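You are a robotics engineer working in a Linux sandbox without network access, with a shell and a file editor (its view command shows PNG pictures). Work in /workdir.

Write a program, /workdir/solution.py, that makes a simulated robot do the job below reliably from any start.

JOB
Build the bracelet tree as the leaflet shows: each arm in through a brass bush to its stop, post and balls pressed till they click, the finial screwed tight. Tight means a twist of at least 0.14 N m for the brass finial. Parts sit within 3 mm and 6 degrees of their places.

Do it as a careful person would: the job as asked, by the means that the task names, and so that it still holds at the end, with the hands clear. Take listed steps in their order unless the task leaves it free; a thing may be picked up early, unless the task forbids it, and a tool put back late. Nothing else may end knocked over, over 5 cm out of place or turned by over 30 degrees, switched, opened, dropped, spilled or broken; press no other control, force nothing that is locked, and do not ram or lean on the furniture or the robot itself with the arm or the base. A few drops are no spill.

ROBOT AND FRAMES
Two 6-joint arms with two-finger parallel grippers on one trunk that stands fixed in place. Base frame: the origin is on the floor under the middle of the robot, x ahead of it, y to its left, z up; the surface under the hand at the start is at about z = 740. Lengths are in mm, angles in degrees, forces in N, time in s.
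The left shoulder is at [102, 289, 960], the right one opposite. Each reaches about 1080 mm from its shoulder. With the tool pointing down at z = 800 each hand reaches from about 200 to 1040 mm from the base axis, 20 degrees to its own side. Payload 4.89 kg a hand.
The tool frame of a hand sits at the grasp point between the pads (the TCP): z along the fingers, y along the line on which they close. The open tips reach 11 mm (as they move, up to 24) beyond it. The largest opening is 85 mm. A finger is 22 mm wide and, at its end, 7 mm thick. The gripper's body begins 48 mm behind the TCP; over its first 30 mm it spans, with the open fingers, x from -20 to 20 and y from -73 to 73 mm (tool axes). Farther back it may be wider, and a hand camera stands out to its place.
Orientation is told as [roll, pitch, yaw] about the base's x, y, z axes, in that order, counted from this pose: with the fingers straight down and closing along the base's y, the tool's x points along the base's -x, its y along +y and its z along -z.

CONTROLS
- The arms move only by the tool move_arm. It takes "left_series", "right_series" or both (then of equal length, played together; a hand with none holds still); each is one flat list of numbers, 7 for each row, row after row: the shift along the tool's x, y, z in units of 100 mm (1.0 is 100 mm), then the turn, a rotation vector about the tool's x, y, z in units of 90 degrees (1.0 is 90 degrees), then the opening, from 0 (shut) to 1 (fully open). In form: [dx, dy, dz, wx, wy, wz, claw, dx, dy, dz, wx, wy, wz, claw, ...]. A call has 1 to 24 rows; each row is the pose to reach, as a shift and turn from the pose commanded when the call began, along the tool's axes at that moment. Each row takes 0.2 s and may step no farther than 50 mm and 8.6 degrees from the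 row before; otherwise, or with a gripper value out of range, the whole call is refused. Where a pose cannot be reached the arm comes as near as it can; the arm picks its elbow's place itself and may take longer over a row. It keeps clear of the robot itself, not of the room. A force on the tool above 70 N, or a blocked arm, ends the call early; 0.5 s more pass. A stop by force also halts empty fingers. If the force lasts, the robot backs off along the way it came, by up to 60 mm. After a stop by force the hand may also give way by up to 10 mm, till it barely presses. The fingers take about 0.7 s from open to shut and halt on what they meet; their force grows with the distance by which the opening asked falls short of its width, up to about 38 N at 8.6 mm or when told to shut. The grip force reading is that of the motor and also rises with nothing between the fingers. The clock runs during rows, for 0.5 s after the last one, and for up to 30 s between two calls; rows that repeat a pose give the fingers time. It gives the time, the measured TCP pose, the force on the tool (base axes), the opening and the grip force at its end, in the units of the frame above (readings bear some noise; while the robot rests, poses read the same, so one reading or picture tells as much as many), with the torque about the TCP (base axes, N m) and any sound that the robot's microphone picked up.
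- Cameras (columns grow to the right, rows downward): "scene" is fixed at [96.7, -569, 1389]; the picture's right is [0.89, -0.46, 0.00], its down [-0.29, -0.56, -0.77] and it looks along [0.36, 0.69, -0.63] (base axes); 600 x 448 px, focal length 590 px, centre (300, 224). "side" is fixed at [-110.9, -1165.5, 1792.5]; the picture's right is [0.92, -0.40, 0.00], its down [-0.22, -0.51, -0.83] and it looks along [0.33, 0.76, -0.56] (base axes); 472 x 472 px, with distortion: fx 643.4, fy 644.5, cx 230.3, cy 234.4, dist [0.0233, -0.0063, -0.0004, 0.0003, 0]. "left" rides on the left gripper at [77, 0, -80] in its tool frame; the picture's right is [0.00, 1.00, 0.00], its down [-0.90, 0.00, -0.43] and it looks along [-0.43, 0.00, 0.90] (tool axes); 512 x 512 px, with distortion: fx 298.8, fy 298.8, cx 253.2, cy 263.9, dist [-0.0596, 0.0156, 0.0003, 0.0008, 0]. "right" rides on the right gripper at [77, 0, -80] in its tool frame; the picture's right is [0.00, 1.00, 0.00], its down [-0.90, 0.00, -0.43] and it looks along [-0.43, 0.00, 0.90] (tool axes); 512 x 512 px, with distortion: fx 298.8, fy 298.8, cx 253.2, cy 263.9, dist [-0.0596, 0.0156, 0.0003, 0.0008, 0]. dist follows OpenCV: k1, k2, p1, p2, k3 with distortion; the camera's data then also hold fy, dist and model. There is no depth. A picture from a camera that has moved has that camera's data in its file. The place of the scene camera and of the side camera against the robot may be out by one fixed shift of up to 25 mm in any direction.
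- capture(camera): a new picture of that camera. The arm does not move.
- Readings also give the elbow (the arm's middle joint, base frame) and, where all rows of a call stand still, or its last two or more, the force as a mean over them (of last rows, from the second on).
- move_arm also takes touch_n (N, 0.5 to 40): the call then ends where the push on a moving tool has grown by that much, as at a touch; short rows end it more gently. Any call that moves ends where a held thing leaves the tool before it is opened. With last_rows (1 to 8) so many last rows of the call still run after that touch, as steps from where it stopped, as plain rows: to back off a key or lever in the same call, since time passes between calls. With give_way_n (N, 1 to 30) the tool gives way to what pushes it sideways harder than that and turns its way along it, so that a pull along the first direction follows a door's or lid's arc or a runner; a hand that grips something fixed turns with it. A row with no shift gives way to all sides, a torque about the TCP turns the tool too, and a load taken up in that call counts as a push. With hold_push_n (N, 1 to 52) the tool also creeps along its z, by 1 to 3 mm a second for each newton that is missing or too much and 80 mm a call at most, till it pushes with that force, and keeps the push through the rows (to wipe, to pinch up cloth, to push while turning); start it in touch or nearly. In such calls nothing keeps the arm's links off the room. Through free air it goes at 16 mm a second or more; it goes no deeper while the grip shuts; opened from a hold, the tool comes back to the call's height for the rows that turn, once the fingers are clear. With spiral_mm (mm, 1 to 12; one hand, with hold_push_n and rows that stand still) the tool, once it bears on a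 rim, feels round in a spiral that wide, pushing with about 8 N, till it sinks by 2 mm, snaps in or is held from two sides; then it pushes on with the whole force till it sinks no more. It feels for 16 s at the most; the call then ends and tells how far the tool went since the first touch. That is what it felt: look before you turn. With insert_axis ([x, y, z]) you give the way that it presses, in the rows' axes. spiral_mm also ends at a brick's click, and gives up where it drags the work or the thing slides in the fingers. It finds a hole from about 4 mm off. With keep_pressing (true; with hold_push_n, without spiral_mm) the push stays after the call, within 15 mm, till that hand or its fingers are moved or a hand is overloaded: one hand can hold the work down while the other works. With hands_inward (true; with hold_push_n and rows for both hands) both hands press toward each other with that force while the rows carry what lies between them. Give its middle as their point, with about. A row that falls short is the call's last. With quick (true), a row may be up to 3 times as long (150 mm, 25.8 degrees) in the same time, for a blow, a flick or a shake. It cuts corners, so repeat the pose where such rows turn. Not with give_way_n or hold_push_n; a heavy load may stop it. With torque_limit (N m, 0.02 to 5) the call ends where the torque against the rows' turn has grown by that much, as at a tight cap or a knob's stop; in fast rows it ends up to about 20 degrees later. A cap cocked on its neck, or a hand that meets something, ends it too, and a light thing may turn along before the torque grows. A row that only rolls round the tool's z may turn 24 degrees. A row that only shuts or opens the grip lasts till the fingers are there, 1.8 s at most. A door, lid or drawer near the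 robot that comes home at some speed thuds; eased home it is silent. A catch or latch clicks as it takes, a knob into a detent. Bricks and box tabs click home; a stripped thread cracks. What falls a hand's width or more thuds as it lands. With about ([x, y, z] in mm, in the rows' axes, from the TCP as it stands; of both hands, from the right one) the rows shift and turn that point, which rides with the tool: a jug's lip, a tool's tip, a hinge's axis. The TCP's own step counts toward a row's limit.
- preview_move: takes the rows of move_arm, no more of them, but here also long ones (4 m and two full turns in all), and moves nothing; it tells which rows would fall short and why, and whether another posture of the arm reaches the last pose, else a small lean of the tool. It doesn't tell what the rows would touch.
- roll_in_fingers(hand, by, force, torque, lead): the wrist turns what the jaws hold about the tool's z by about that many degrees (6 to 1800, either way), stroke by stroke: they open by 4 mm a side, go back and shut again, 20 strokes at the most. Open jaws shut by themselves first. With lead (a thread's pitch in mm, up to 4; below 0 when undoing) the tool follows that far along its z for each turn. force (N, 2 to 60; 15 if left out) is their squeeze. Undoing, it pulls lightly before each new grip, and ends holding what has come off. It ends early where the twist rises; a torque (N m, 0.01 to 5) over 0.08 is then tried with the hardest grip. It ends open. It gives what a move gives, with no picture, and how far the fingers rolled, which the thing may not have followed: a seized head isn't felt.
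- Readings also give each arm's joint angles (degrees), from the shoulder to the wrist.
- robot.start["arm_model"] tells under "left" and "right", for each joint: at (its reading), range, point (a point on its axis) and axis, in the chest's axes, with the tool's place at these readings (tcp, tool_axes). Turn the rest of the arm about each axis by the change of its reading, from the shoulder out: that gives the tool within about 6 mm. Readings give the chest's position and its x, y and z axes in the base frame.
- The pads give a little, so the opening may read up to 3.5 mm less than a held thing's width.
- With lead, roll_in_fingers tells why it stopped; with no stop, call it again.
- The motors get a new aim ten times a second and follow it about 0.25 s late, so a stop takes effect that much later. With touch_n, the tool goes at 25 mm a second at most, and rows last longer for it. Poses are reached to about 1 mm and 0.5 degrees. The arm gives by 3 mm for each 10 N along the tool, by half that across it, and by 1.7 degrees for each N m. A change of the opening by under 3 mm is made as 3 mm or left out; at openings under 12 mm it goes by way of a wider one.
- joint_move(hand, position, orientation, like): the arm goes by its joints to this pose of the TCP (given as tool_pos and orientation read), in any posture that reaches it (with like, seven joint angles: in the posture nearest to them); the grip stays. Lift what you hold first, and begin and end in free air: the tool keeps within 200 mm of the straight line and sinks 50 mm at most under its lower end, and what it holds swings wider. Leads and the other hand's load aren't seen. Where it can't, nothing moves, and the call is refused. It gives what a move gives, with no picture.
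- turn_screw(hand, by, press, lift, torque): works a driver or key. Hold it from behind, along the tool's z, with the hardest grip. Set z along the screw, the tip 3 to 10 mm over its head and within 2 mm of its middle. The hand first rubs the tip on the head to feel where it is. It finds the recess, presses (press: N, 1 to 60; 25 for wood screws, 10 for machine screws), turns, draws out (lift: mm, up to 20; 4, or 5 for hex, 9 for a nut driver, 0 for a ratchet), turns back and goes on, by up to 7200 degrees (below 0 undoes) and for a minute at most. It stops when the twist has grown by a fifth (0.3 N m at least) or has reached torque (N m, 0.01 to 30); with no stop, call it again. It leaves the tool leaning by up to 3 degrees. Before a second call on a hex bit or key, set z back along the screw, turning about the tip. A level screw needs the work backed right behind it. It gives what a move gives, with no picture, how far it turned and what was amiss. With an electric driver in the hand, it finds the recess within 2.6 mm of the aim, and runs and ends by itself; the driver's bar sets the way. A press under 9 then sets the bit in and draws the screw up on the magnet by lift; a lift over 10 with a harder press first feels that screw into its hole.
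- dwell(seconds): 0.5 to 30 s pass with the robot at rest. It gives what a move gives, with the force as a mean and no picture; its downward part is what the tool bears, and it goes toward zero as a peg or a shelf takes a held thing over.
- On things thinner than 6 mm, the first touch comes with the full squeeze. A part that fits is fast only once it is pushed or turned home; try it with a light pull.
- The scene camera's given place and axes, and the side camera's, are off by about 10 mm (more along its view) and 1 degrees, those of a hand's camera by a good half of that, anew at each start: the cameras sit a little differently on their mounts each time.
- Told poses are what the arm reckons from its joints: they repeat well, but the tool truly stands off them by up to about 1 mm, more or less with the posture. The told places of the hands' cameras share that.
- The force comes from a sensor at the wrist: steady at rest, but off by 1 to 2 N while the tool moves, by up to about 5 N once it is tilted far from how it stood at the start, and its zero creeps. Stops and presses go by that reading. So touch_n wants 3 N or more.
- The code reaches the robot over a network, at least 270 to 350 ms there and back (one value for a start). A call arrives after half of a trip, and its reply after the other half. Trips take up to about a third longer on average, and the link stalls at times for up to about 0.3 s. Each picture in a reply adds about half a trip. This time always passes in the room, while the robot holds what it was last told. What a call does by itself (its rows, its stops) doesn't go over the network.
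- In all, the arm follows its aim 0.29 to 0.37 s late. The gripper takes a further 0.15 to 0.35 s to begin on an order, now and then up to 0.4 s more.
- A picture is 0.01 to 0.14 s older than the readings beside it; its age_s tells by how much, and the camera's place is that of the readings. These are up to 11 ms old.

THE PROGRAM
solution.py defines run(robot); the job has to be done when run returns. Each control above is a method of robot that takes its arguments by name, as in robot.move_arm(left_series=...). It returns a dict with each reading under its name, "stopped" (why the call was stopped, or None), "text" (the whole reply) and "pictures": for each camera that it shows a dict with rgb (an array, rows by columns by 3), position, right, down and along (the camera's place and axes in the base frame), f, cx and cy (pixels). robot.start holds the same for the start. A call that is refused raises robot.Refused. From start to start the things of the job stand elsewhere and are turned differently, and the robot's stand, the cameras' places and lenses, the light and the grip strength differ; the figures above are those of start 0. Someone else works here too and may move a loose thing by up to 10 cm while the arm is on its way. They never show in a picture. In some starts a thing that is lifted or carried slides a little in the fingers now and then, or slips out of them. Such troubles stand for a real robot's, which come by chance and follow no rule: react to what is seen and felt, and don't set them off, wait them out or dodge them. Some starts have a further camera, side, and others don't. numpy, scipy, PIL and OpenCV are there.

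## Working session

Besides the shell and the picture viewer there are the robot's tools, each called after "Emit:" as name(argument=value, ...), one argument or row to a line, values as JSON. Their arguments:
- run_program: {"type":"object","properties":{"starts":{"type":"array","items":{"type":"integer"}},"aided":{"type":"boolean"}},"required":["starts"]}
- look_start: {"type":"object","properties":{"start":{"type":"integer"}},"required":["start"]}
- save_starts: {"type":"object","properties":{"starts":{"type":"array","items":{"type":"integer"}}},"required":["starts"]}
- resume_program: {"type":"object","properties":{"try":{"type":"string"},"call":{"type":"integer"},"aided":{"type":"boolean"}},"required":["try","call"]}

Start 0 reads:
time: 0.0
left_tool_pos: [610.6, 454.6, 1050.1]
left_orientation: [0.1, 0.0, 0.0]
left_ft_force: [0.0, 0.0, 0.0]
left_wrist_torque: [0.0, 0.0, 0.0]
left_opening: 85.2
left_finger_force: 0.0
left_joint angles: [-17.6, 7.2, 0.0, 96.0, 103.3, 90.1, -17.6]
left_elbow: [113.0, 429.9, 1382.1]
right_tool_pos: [553.4, -92.3, 1079.1]
right_orientation: [0.0, -0.1, -0.1]
right_ft_force: [0.0, 0.0, 0.0]
right_wrist_torque: [0.0, 0.0, 0.0]
right_opening: 85.2
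right_finger_force: 0.0
right_joint angles: [20.5, 12.0, 0.0, 86.0, 98.1, 90.0, 20.6]
right_elbow: [140.0, -382.0, 1376.0]
chest position: [-0.1, 0.0, 960.1]
chest axes: [[1.0, 0.0, 0.0], [0.0, 1.0, 0.0], [0.0, 0.0, 1.0]]
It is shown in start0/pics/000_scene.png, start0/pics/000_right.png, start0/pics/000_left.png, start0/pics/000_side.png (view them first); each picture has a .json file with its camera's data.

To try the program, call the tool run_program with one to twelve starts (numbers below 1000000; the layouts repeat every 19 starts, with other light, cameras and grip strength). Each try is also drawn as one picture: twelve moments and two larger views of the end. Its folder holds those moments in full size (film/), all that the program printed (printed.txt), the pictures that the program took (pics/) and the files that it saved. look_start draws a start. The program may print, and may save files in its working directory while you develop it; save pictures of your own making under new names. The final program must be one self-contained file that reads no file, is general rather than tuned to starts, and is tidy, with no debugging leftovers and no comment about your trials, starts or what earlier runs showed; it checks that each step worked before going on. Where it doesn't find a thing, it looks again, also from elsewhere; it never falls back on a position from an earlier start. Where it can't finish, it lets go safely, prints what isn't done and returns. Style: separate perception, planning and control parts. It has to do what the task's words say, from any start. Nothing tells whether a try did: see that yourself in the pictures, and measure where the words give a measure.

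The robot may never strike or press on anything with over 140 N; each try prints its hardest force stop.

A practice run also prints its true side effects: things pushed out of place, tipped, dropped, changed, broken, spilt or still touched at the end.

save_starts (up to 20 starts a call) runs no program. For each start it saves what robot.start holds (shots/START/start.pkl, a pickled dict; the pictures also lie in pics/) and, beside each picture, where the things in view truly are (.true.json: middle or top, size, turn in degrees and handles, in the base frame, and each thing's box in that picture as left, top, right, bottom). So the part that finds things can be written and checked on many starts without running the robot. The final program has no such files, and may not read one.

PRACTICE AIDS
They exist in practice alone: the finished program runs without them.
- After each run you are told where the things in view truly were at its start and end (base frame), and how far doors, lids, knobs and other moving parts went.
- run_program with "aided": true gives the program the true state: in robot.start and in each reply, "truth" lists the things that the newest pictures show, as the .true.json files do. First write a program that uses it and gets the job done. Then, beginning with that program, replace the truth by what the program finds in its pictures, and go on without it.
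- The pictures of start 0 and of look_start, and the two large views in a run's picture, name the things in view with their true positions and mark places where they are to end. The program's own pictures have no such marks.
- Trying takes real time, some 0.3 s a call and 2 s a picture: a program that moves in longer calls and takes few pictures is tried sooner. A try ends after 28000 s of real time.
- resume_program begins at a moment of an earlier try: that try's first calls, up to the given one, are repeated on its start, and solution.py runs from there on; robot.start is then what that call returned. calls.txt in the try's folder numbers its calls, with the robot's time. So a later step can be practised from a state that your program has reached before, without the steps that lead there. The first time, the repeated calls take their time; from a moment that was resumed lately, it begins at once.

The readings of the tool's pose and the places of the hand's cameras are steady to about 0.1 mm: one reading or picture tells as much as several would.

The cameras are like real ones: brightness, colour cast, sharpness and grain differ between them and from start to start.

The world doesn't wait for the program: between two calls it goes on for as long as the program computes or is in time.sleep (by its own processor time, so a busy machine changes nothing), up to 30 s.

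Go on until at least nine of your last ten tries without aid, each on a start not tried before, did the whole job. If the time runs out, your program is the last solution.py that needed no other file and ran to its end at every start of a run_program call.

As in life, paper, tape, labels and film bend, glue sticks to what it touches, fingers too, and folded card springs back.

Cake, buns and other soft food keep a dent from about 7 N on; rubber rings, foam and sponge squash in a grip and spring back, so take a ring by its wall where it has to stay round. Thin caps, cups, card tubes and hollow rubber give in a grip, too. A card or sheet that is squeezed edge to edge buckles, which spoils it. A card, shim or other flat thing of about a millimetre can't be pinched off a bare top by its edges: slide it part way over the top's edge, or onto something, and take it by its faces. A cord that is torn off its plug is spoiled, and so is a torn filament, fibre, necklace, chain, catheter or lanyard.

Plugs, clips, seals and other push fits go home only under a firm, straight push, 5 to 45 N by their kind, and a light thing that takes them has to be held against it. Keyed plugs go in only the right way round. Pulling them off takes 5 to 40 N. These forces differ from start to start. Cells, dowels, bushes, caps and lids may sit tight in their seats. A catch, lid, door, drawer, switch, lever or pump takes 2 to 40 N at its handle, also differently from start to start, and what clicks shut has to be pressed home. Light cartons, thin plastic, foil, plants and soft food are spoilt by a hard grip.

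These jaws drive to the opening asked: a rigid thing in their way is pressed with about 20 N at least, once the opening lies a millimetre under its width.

```bash
cd /workdir && ls -laR . | head -50 && cat start0/pics/*.json; nproc; python3 -V; free -g
```

```text
.:
total 16
drwxr-xr-x  4 agent agent 4096 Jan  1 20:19 .
drwxr-xr-x 22 root  root  4096 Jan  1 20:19 ..
drwxr-xr-x  2 agent agent 4096 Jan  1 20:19 pics
drwxr-xr-x  3 agent agent 4096 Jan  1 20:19 start0

./pics:
total 8
drwxr-xr-x 2 agent agent 4096 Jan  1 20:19 .
drwxr-xr-x 4 agent agent 4096 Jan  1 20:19 ..

./start0:
total 12
drwxr-xr-x 3 agent agent 4096 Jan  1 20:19 .
drwxr-xr-x 4 agent agent 4096 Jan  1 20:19 ..
drwxr-xr-x 2 agent agent 4096 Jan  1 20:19 pics

./start0/pics:
total 1460
drwxr-xr-x 2 agent agent   4096 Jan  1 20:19 .
drwxr-xr-x 3 agent agent   4096 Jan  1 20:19 ..
-rw-r--r-- 1 agent agent    269 Jan  1  1970 000_left.json
-rw-r--r-- 1 agent agent 392822 Jan  1  1970 000_left.png
-rw-r--r-- 1 agent agent    271 Jan  1  1970 000_right.json
-rw-r--r-- 1 agent agent 353558 Jan  1  1970 000_right.png
-rw-r--r-- 1 agent agent    196 Jan  1  1970 000_scene.json
-rw-r--r-- 1 agent agent 384729 Jan  1  1970 000_scene.png
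-rw-r--r-- 1 agent agent    278 Jan  1  1970 000_side.json
-rw-r--r-- 1 agent agent 333432 Jan  1  1970 000_side.png
{"position": [533.6, 454.3, 1130.7], "right": [-0.0005, 1.0, 0.0019], "down": [0.9023, -0.0003, 0.431], "along": [0.431, 0.0019, -0.9023], "f": 298.8, "cx": 253.2, "cy": 263.9, "fy": 298.8, "dist": [-0.0596, 0.0156, 0.0003, 0.0008, 0], "model": "radial", "age_s": 0.04}{"position": [476.6, -92.2, 1158.6], "right": [0.0004, 1.0, 0.0005], "down": [0.9019, -0.0006, 0.4319], "along": [0.4319, 0.0003, -0.9019], "f": 298.8, "cx": 253.2, "cy": 263.9, "fy": 298.8, "dist": [-0.0596, 0.0156, 0.0003, 0.0008, 0], "model": "radial", "age_s": 0.045}{"position": [96.7, -569.0, 1389.0], "right": [0.8868, -0.4621, 0.0], "down": [-0.2932, -0.5627, -0.7729], "along": [0.3572, 0.6855, -0.6345], "f": 589.9, "cx": 300.0, "cy": 224.0, "age_s": 0.048}{"position": [-110.9, -1165.5, 1792.5], "right": [0.9172, -0.3984, 0.0], "down": [-0.2213, -0.5095, -0.8316], "along": [0.3313, 0.7627, -0.5554], "f": 643.4, "cx": 230.3, "cy": 234.4, "fy": 644.5, "dist": [0.0233, -0.0063, -0.0004, 0.0003, 0], "model": "radial", "age_s": 0.043}2
Python 3.13.15
               total        used        free      shared  buff/cache   available
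Mem:               3           0           3           0           0           3
Swap:              0           0           0
```

View /workdir/start0/pics/000_scene.png

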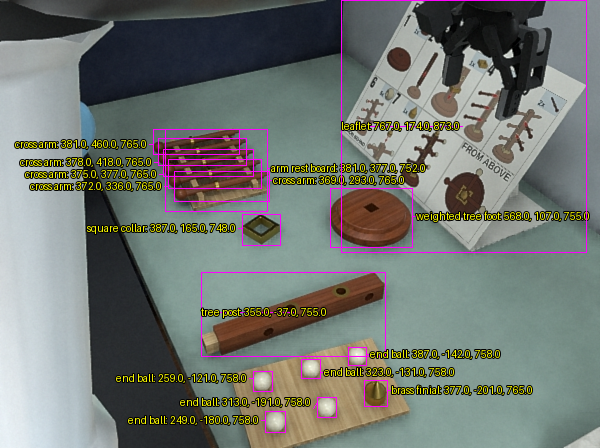

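View /workdir/start0/pics/000_right.png

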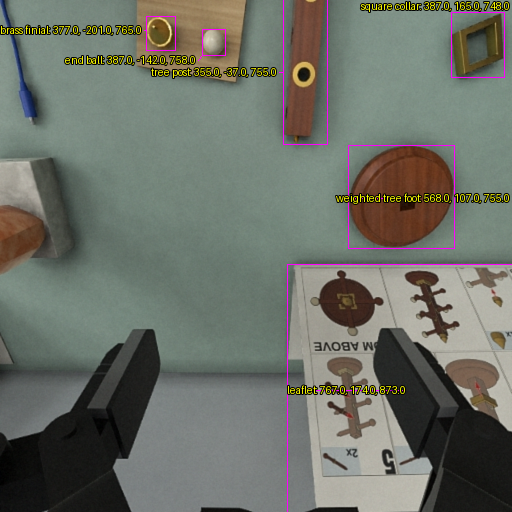

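View /workdir/start0/pics/000_left.png

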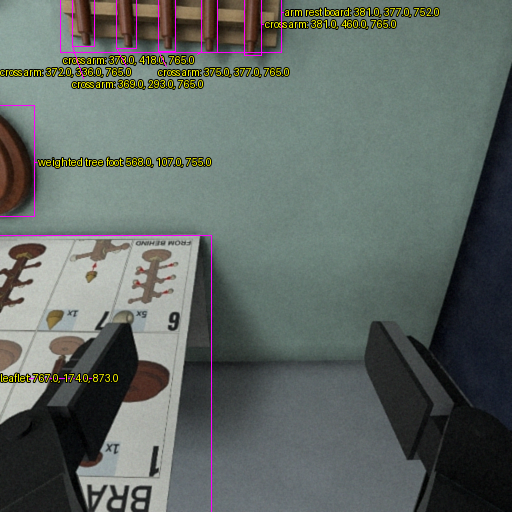

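View /workdir/start0/pics/000_side.png

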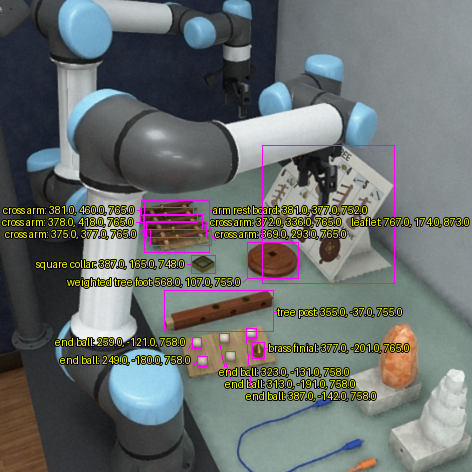

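Emit:
save_starts(
  starts=[0,1,2,3,4,5,6,7,8,9,10,11,12,13,14,15,16,17,18],
)

```text
shots/0: start.pkl, pics/000_scene.true.json, pics/000_right.true.json, pics/000_left.true.json, pics/000_side.true.json
shots/1: start.pkl, pics/000_scene.true.json, pics/000_right.true.json, pics/000_left.true.json, pics/000_side.true.json
shots/2: start.pkl, pics/000_scene.true.json, pics/000_right.true.json, pics/000_left.true.json, pics/000_side.true.json
shots/3: start.pkl, pics/000_scene.true.json, pics/000_right.true.json, pics/000_left.true.json, pics/000_side.true.json
shots/4: start.pkl, pics/000_scene.true.json, pics/000_right.true.json, pics/000_left.true.json, pics/000_side.true.json
shots/5: start.pkl, pics/000_scene.true.json, pics/000_right.true.json, pics/000_left.true.json, pics/000_side.true.json
shots/6: start.pkl, pics/000_scene.true.json, pics/000_right.true.json, pics/000_left.true.json, pics/000_side.true.json
shots/7: start.pkl, pics/000_scene.true.json, pics/000_right.true.json, pics/000_left.true.json, pics/000_side.true.json
shots/8: start.pkl, pics/000_scene.true.json, pics/000_right.true.json, pics/000_left.true.json, pics/000_side.true.json
shots/9: start.pkl, pics/000_scene.true.json, pics/000_right.true.json, pics/000_left.true.json, pics/000_side.true.json
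shots/10: start.pkl, pics/000_scene.true.json, pics/000_right.true.json, pics/000_left.true.json, pics/000_side.true.json
shots/11: start.pkl, pics/000_scene.true.json, pics/000_right.true.json, pics/000_left.true.json, pics/000_side.true.json
shots/12: start.pkl, pics/000_scene.true.json, pics/000_right.true.json, pics/000_left.true.json, pics/000_side.true.json
shots/13: start.pkl, pics/000_scene.true.json, pics/000_right.true.json, pics/000_left.true.json, pics/000_side.true.json
shots/14: start.pkl, pics/000_scene.true.json, pics/000_right.true.json, pics/000_left.true.json, pics/000_side.true.json
shots/15: start.pkl, pics/000_scene.true.json, pics/000_right.true.json, pics/000_left.true.json, pics/000_side.true.json
shots/16: start.pkl, pics/000_scene.true.json, pics/000_right.true.json, pics/000_left.true.json, pics/000_side.true.json
shots/17: start.pkl, pics/000_scene.true.json, pics/000_right.true.json, pics/000_left.true.json, pics/000_side.true.json
shots/18: start.pkl, pics/000_scene.true.json, pics/000_right.true.json, pics/000_left.true.json, pics/000_side.true.json
```

```bash
cd /workdir && ls shots/0 shots/0/pics; cat shots/0/pics/000_scene.true.json; echo; python3 -c "
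import pickle,pprint
d=pickle.load(open('shots/0/start.pkl','rb'))
for k,v in d.items():
    if k=='pictures':
        for c,p in v.items(): print(c,{a:(b if a!='rgb' else b.shape) for a,b in p.items()})
    else: print(k, v)
"; pip list 2>/dev/null
```

```text
shots/0:
pics
start.pkl

shots/0/pics:
000_left.json
000_left.png
000_left.true.json
000_right.json
000_right.png
000_right.true.json
000_scene.json
000_scene.png
000_scene.true.json
000_side.json
000_side.png
000_side.true.json
{"time_s": 0.0, "things": [{"name": "weighted tree foot", "centre": [568.0, 107.0, 755.0], "size": [140.0, 140.0, 30.0], "yaw": 10.0, "tilt": 0, "foot_top_z": [740.0, 770.0], "box": [330, 188, 412, 247]}, {"name": "square collar", "centre": [387.0, 165.0, 748.0], "size": [46.0, 46.0, 16.0], "yaw": -68.0, "tilt": 0, "foot_top_z": [740.0, 756.0], "box": [242, 214, 280, 245]}, {"name": "cross arm", "centre": [381.0, 460.0, 765.0], "size": [23.0, 23.0, 177.0], "yaw": -94.0, "tilt": 90, "foot_top_z": [752.0, 778.0], "box": [153, 129, 239, 154]}, {"name": "cross arm", "centre": [378.0, 418.0, 765.0], "size": [23.0, 23.0, 177.0], "yaw": -94.0, "tilt": 90, "foot_top_z": [752.0, 778.0], "box": [158, 138, 246, 165]}, {"name": "cross arm", "centre": [375.0, 377.0, 765.0], "size": [23.0, 23.0, 177.0], "yaw": -94.0, "tilt": 90, "foot_top_z": [752.0, 778.0], "box": [163, 149, 253, 176]}, {"name": "cross arm", "centre": [372.0, 336.0, 765.0], "size": [23.0, 23.0, 177.0], "yaw": -94.0, "tilt": 90, "foot_top_z": [752.0, 778.0], "box": [168, 159, 261, 188]}, {"name": "cross arm", "centre": [369.0, 293.0, 765.0], "size": [23.0, 23.0, 177.0], "yaw": -94.0, "tilt": 90, "foot_top_z": [752.0, 778.0], "box": [174, 171, 269, 201]}, {"name": "tree post", "centre": [355.0, -37.0, 755.0], "size": [30.0, 30.0, 282.0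], "yaw": -93.0, "tilt": 90, "foot_top_z": [740.0, 770.0], "box": [201, 272, 385, 356]}, {"name": "end ball", "centre": [259.0, -121.0, 758.0], "size": [24.0, 23.0, 21.0], "yaw": -99.0, "tilt": 0, "foot_top_z": [748.0, 769.0], "box": [253, 371, 272, 391]}, {"name": "end ball", "centre": [249.0, -180.0, 758.0], "size": [24.0, 23.0, 21.0], "yaw": -99.0, "tilt": 0, "foot_top_z": [748.0, 769.0], "box": [265, 411, 285, 432]}, {"name": "end ball", "centre": [323.0, -131.0, 758.0], "size": [24.0, 23.0, 21.0], "yaw": -99.0, "tilt": 0, "foot_top_z": [748.0, 769.0], "box": [301, 359, 320, 378]}, {"name": "end ball", "centre": [313.0, -191.0, 758.0], "size": [24.0, 23.0, 21.0], "yaw": -99.0, "tilt": 0, "foot_top_z": [748.0, 769.0], "box": [317, 397, 336, 417]}, {"name": "end ball", "centre": [387.0, -142.0, 758.0], "size": [24.0, 23.0, 21.0], "yaw": -99.0, "tilt": 0, "foot_top_z": [748.0, 769.0], "box": [348, 347, 366, 365]}, {"name": "brass finial", "centre": [377.0, -201.0, 765.0], "size": [28.0, 27.0, 34.0], "yaw": -99.0, "tilt": 0, "foot_top_z": [748.0, 782.0], "box": [364, 380, 387, 406]}, {"name": "arm rest board", "centre": [381.0, 377.0, 752.0], "size": [220.0, 140.0, 25.0], "yaw": -94.0, "tilt": 0, "foot_top_z": [740.0, 765.0], "box": [165, 129, 267, 211]}, {"name": "leaflet", "centre": [767.0, 174.0, 873.0], "size": [420.0, 193.0, 265.0], "yaw": -90.0, "tilt": 0, "foot_top_z": [740.0, 1005.0], "box": [341, 0, 586, 252]}]}
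stopped None
text time: 0.0
left_tool_pos: [610.6, 454.6, 1050.1]
left_orientation: [0.1, 0.0, 0.0]
left_ft_force: [0.0, 0.0, 0.0]
left_wrist_torque: [0.0, 0.0, 0.0]
left_opening: 85.2
left_finger_force: 0.0
left_joint angles: [-17.6, 7.2, 0.0, 96.0, 103.3, 90.1, -17.6]
left_elbow: [113.0, 429.9, 1382.1]
right_tool_pos: [553.4, -92.3, 1079.1]
right_orientation: [0.0, -0.1, -0.1]
right_ft_force: [0.0, 0.0, 0.0]
right_wrist_torque: [0.0, 0.0, 0.0]
right_opening: 85.2
right_finger_force: 0.0
right_joint angles: [20.5, 12.0, 0.0, 86.0, 98.1, 90.0, 20.6]
right_elbow: [140.0, -382.0, 1376.0]
chest position: [-0.1, 0.0, 960.1]
chest axes: [[1.0, 0.0, 0.0], [0.0, 1.0, 0.0], [0.0, 0.0, 1.0]]
time 0.0
left_tool_pos [610.6, 454.6, 1050.1]
left_orientation [0.1, 0.0, 0.0]
left_ft_force [0.0, 0.0, 0.0]
left_wrist_torque [0.0, 0.0, 0.0]
left_opening 85.2
left_finger_force 0.0
left_joint angles [-17.6, 7.2, 0.0, 96.0, 103.3, 90.1, -17.6]
left_elbow [113.0, 429.9, 1382.1]
right_tool_pos [553.4, -92.3, 1079.1]
right_orientation [0.0, -0.1, -0.1]
right_ft_force [0.0, 0.0, 0.0]
right_wrist_torque [0.0, 0.0, 0.0]
right_opening 85.2
right_finger_force 0.0
right_joint angles [20.5, 12.0, 0.0, 86.0, 98.1, 90.0, 20.6]
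right_elbow [140.0, -382.0, 1376.0]
chest position [-0.1, 0.0, 960.1]
chest axes [[1.0, 0.0, 0.0], [0.0, 1.0, 0.0], [0.0, 0.0, 1.0]]
scene {'position': array([  96.7, -569. , 1389. ]), 'right': array([ 0.8868, -0.4621,  0.    ]), 'down': array([-0.2932, -0.5627, -0.7729]), 'along': array([ 0.3572,  0.6855, -0.6345]), 'f': 589.9, 'cx': 300.0, 'cy': 224.0, 'age_s': 0.048, 'rgb': (448, 600, 3)}
right {'position': array([ 476.6,  -92.2, 1158.6]), 'right': array([4.e-04, 1.e+00, 5.e-04]), 'down': array([ 9.019e-01, -6.000e-04,  4.319e-01]), 'along': array([ 4.319e-01,  3.000e-04, -9.019e-01]), 'f': 298.8, 'cx': 253.2, 'cy': 263.9, 'fy': 298.8, 'dist': array([-0.0596,  0.0156,  0.0003,  0.0008,  0.    ]), 'model': 'radial', 'age_s': 0.045, 'rgb': (512, 512, 3)}
left {'position': array([ 533.6,  454.3, 1130.7]), 'right': array([-5.0e-04,  1.0e+00,  1.9e-03]), 'down': array([ 9.023e-01, -3.000e-04,  4.310e-01]), 'along': array([ 0.431 ,  0.0019, -0.9023]), 'f': 298.8, 'cx': 253.2, 'cy': 263.9, 'fy': 298.8, 'dist': array([-0.0596,  0.0156,  0.0003,  0.0008,  0.    ]), 'model': 'radial', 'age_s': 0.04, 'rgb': (512, 512, 3)}
side {'position': array([ -110.9, -1165.5,  1792.5]), 'right': array([ 0.9172, -0.3984,  0.    ]), 'down': array([-0.2213, -0.5095, -0.8316]), 'along': array([ 0.3313,  0.7627, -0.5554]), 'f': 643.4, 'cx': 230.3, 'cy': 234.4, 'fy': 644.5, 'dist': array([ 0.0233, -0.0063, -0.0004,  0.0003,  0.    ]), 'model': 'radial', 'age_s': 0.043, 'rgb': (472, 472, 3)}
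arm_model {'left': {'at': [-17.62, 7.22, 0.0, 96.01, 103.27, 90.07, -17.64], 'range': [[-170.0, 170.0], [-95.0, 112.0], [0.0, 0.0], [2.0, 164.0], [-66.0, 273.0], [-170.0, 170.0], [-175.0, 175.0]], 'point': [[60.0, 420.0, 0.0], [101.8, 288.5, 0.0], [101.8, 288.5, 0.0], [113.1, 429.5, 421.6], [476.8, 545.0, 331.9], [515.2, 423.9, 331.9], [610.5, 454.3, 232.0]], 'axis': [[0.0, 0.0, -1.0], [-0.3026, 0.9531, 0.0], [0.0, 0.0, 0.0], [-0.3026, 0.9531, 0.0], [0.3026, -0.9531, 0.0], [0.9531, 0.3026, 0.0007], [-0.0003, -0.0013, 1.0]], 'slides': [False, False, False, False, False, False, False], 'tcp': [610.6, 454.5, 89.9], 'tool_axes': [[-1.0, 0.0004, -0.0003], [0.0004, 1.0, 0.0013], [0.0003, 0.0013, -1.0]]}, 'right': {'at': [20.53, 12.02, 0.0, 85.99, 98.07, 90.03, 20.6], 'range': [[-170.0, 170.0], [-95.0, 112.0], [0.0, 0.0], [2.0, 164.0], [-66.0, 273.0], [-170.0, 170.0], [-175.0, 175.0]], 'point': [[60.0, -420.0, 0.0], [11.6, -290.8, 0.0], [11.6, -290.8, 0.0], [140.5, -382.4, 415.7], [504.0, -246.2, 361.0], [459.4, -127.3, 361.0], [553.2, -92.2, 261.1]], 'axis': [[0.0, 0.0, 1.0], [-0.3508, 0.9365, 0.0], [0.0, 0.0, 0.0], [-0.3508, 0.9365, 0.0], [0.3508, -0.9365, 0.0], [-0.9365, -0.3508, -0.001], [0.0011, -0.0002, -1.0]], 'slides': [False, False, False, False, False, False, False], 'tcp': [553.3, -92.3, 119.1], 'tool_axes': [[-1.0, 0.0012, -0.0011], [0.0012, 1.0, -0.0002], [0.0011, -0.0002, -1.0]]}}
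```

```bash
cd /workdir && mkdir -p v && python3 -c "
import pickle,numpy as np
from PIL import Image
for g in range(0,19,6):
    ims=[]
    for s in range(g,min(g+6,19)):
        d=pickle.load(open(f'shots/{s}/start.pkl','rb'))
        print(s,list(d['pictures'].keys()),d['pictures']['scene']['rgb'].shape,d['pictures']['left']['rgb'].shape, d['left_tool_pos'],d['right_tool_pos'],d['left_orientation'],d['right_orientation'], d['pictures']['scene']['position'])
        ims.append(d['pictures']['scene']['rgb'])
    W=Image.new('RGB',(1800,900))
    for i,im in enumerate(ims): W.paste(Image.fromarray(im),((i%3)*600,(i//3)*450))
    W.save(f'v/sc{g}.png')
"
```

```text
0 ['scene', 'right', 'left', 'side'] (448, 600, 3) (512, 512, 3) [610.6, 454.6, 1050.1] [553.4, -92.3, 1079.1] [0.1, 0.0, 0.0] [0.0, -0.1, -0.1] [  96.7 -569.  1389. ]
1 ['scene', 'right', 'left', 'side'] (448, 600, 3) (512, 512, 3) [405.7, 527.1, 1048.4] [466.6, 85.8, 999.5] [0.0, 0.0, 0.1] [0.0, -0.1, -0.1] [ -84.  -148.2 1395.9]
2 ['scene', 'right', 'left', 'side'] (448, 600, 3) (512, 512, 3) [537.0, 160.9, 1047.1] [682.1, -321.9, 1077.6] [0.0, 0.0, 0.1] [0.0, 0.0, 0.0] [ 213.9 -722.5 1389.4]
3 ['scene', 'right', 'left', 'side'] (448, 600, 3) (512, 512, 3) [518.8, 306.2, 1047.5] [644.0, -214.1, 993.1] [0.0, 0.0, 0.0] [0.0, -0.1, 0.0] [  182.2 -1006.2  1540.8]
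4 ['scene', 'right', 'left', 'side'] (448, 600, 3) (512, 512, 3) [641.9, 254.1, 1006.8] [534.4, -265.8, 1000.7] [0.0, 0.0, 0.0] [0.0, 0.0, 0.0] [   84.  -1013.7  1599.8]
5 ['scene', 'right', 'left', 'side'] (448, 600, 3) (512, 512, 3) [508.5, 431.9, 1060.7] [561.0, -11.6, 1016.7] [0.0, 0.0, 0.0] [0.0, -0.1, -0.1] [ -90.7 -437.  1450.2]
6 ['scene', 'right', 'left', 'side'] (448, 600, 3) (512, 512, 3) [669.3, 345.9, 1000.8] [622.0, -141.6, 1025.3] [0.0, 0.0, 0.0] [0.0, -0.1, 0.0] [  133.5 -1236.2  1814.1]
7 ['scene', 'right', 'left', 'side'] (448, 600, 3) (512, 512, 3) [574.4, 252.7, 1015.9] [613.1, -152.5, 1004.8] [0.0, 0.0, 0.0] [0.0, 0.0, 0.0] [-357.8 -544.6 1642.6]
8 ['scene', 'right', 'left', 'side'] (448, 600, 3) (512, 512, 3) [524.2, 199.6, 1059.5] [618.2, -310.7, 1083.9] [0.0, 0.0, 0.1] [0.0, 0.0, 0.0] [ 189.  -704.3 1342.7]
9 ['scene', 'right', 'left', 'side'] (448, 600, 3) (512, 512, 3) [571.0, 292.7, 1057.0] [539.6, -151.2, 1043.1] [0.0, 0.0, 0.0] [0.0, 0.0, 0.0] [ 275.3 -650.  1416.4]
10 ['scene', 'right', 'left', 'side'] (448, 600, 3) (512, 512, 3) [607.7, 462.9, 1065.5] [560.6, -14.3, 1064.9] [0.0, 0.0, 0.0] [0.0, -0.1, 0.0] [-219.1 -487.1 1818.9]
11 ['scene', 'right', 'left', 'side'] (448, 600, 3) (512, 512, 3) [583.3, 269.1, 1049.3] [587.7, -241.5, 1075.7] [0.0, 0.0, 0.1] [0.0, 0.0, 0.0] [-236.6 -773.  2212. ]
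12 ['scene', 'right', 'left', 'side'] (448, 600, 3) (512, 512, 3) [603.1, 152.3, 1049.6] [590.0, -457.6, 1088.8] [0.0, 0.0, 0.0] [0.1, -0.2, 0.0] [  765.2 -1165.6  2102.3]
13 ['scene', 'right', 'left', 'side'] (448, 600, 3) (512, 512, 3) [505.8, 242.7, 1070.0] [684.4, -316.5, 1001.3] [0.0, 0.1, 0.0] [-0.1, 0.0, 0.0] [  10.8  358.3 1633. ]
14 ['scene', 'right', 'left', 'side'] (448, 600, 3) (512, 512, 3) [595.0, 275.1, 1037.9] [660.7, -245.2, 1019.6] [-0.1, 0.0, 0.0] [0.0, 0.0, 0.1] [ 437.1 -672.2 1318.3]
15 ['scene', 'right', 'left', 'side'] (448, 600, 3) (512, 512, 3) [626.6, 305.1, 1053.8] [524.0, -199.3, 1040.7] [-0.1, 0.0, 0.0] [0.1, 0.0, 0.0] [ 135.1 -735.3 1355.6]
16 ['scene', 'right', 'left', 'side'] (448, 600, 3) (512, 512, 3) [545.7, 481.2, 1016.8] [557.5, -61.8, 1065.8] [-0.1, 0.0, 0.0] [0.0, 0.0, -0.1] [ 762.6 -341.2 1592.9]
17 ['scene', 'right', 'left', 'side'] (448, 600, 3) (512, 512, 3) [567.0, 273.9, 1016.3] [523.4, -200.9, 1096.5] [0.0, 0.0, 0.1] [0.0, 0.0, 0.0] [-177.9 -819.6 2218.2]
18 ['scene', 'right', 'left', 'side'] (448, 600, 3) (512, 512, 3) [612.5, 340.1, 1085.8] [567.7, -223.5, 1007.5] [0.1, -0.1, 0.1] [0.0, 0.0, 0.0] [  53.4 -626.2 1385.7]
```

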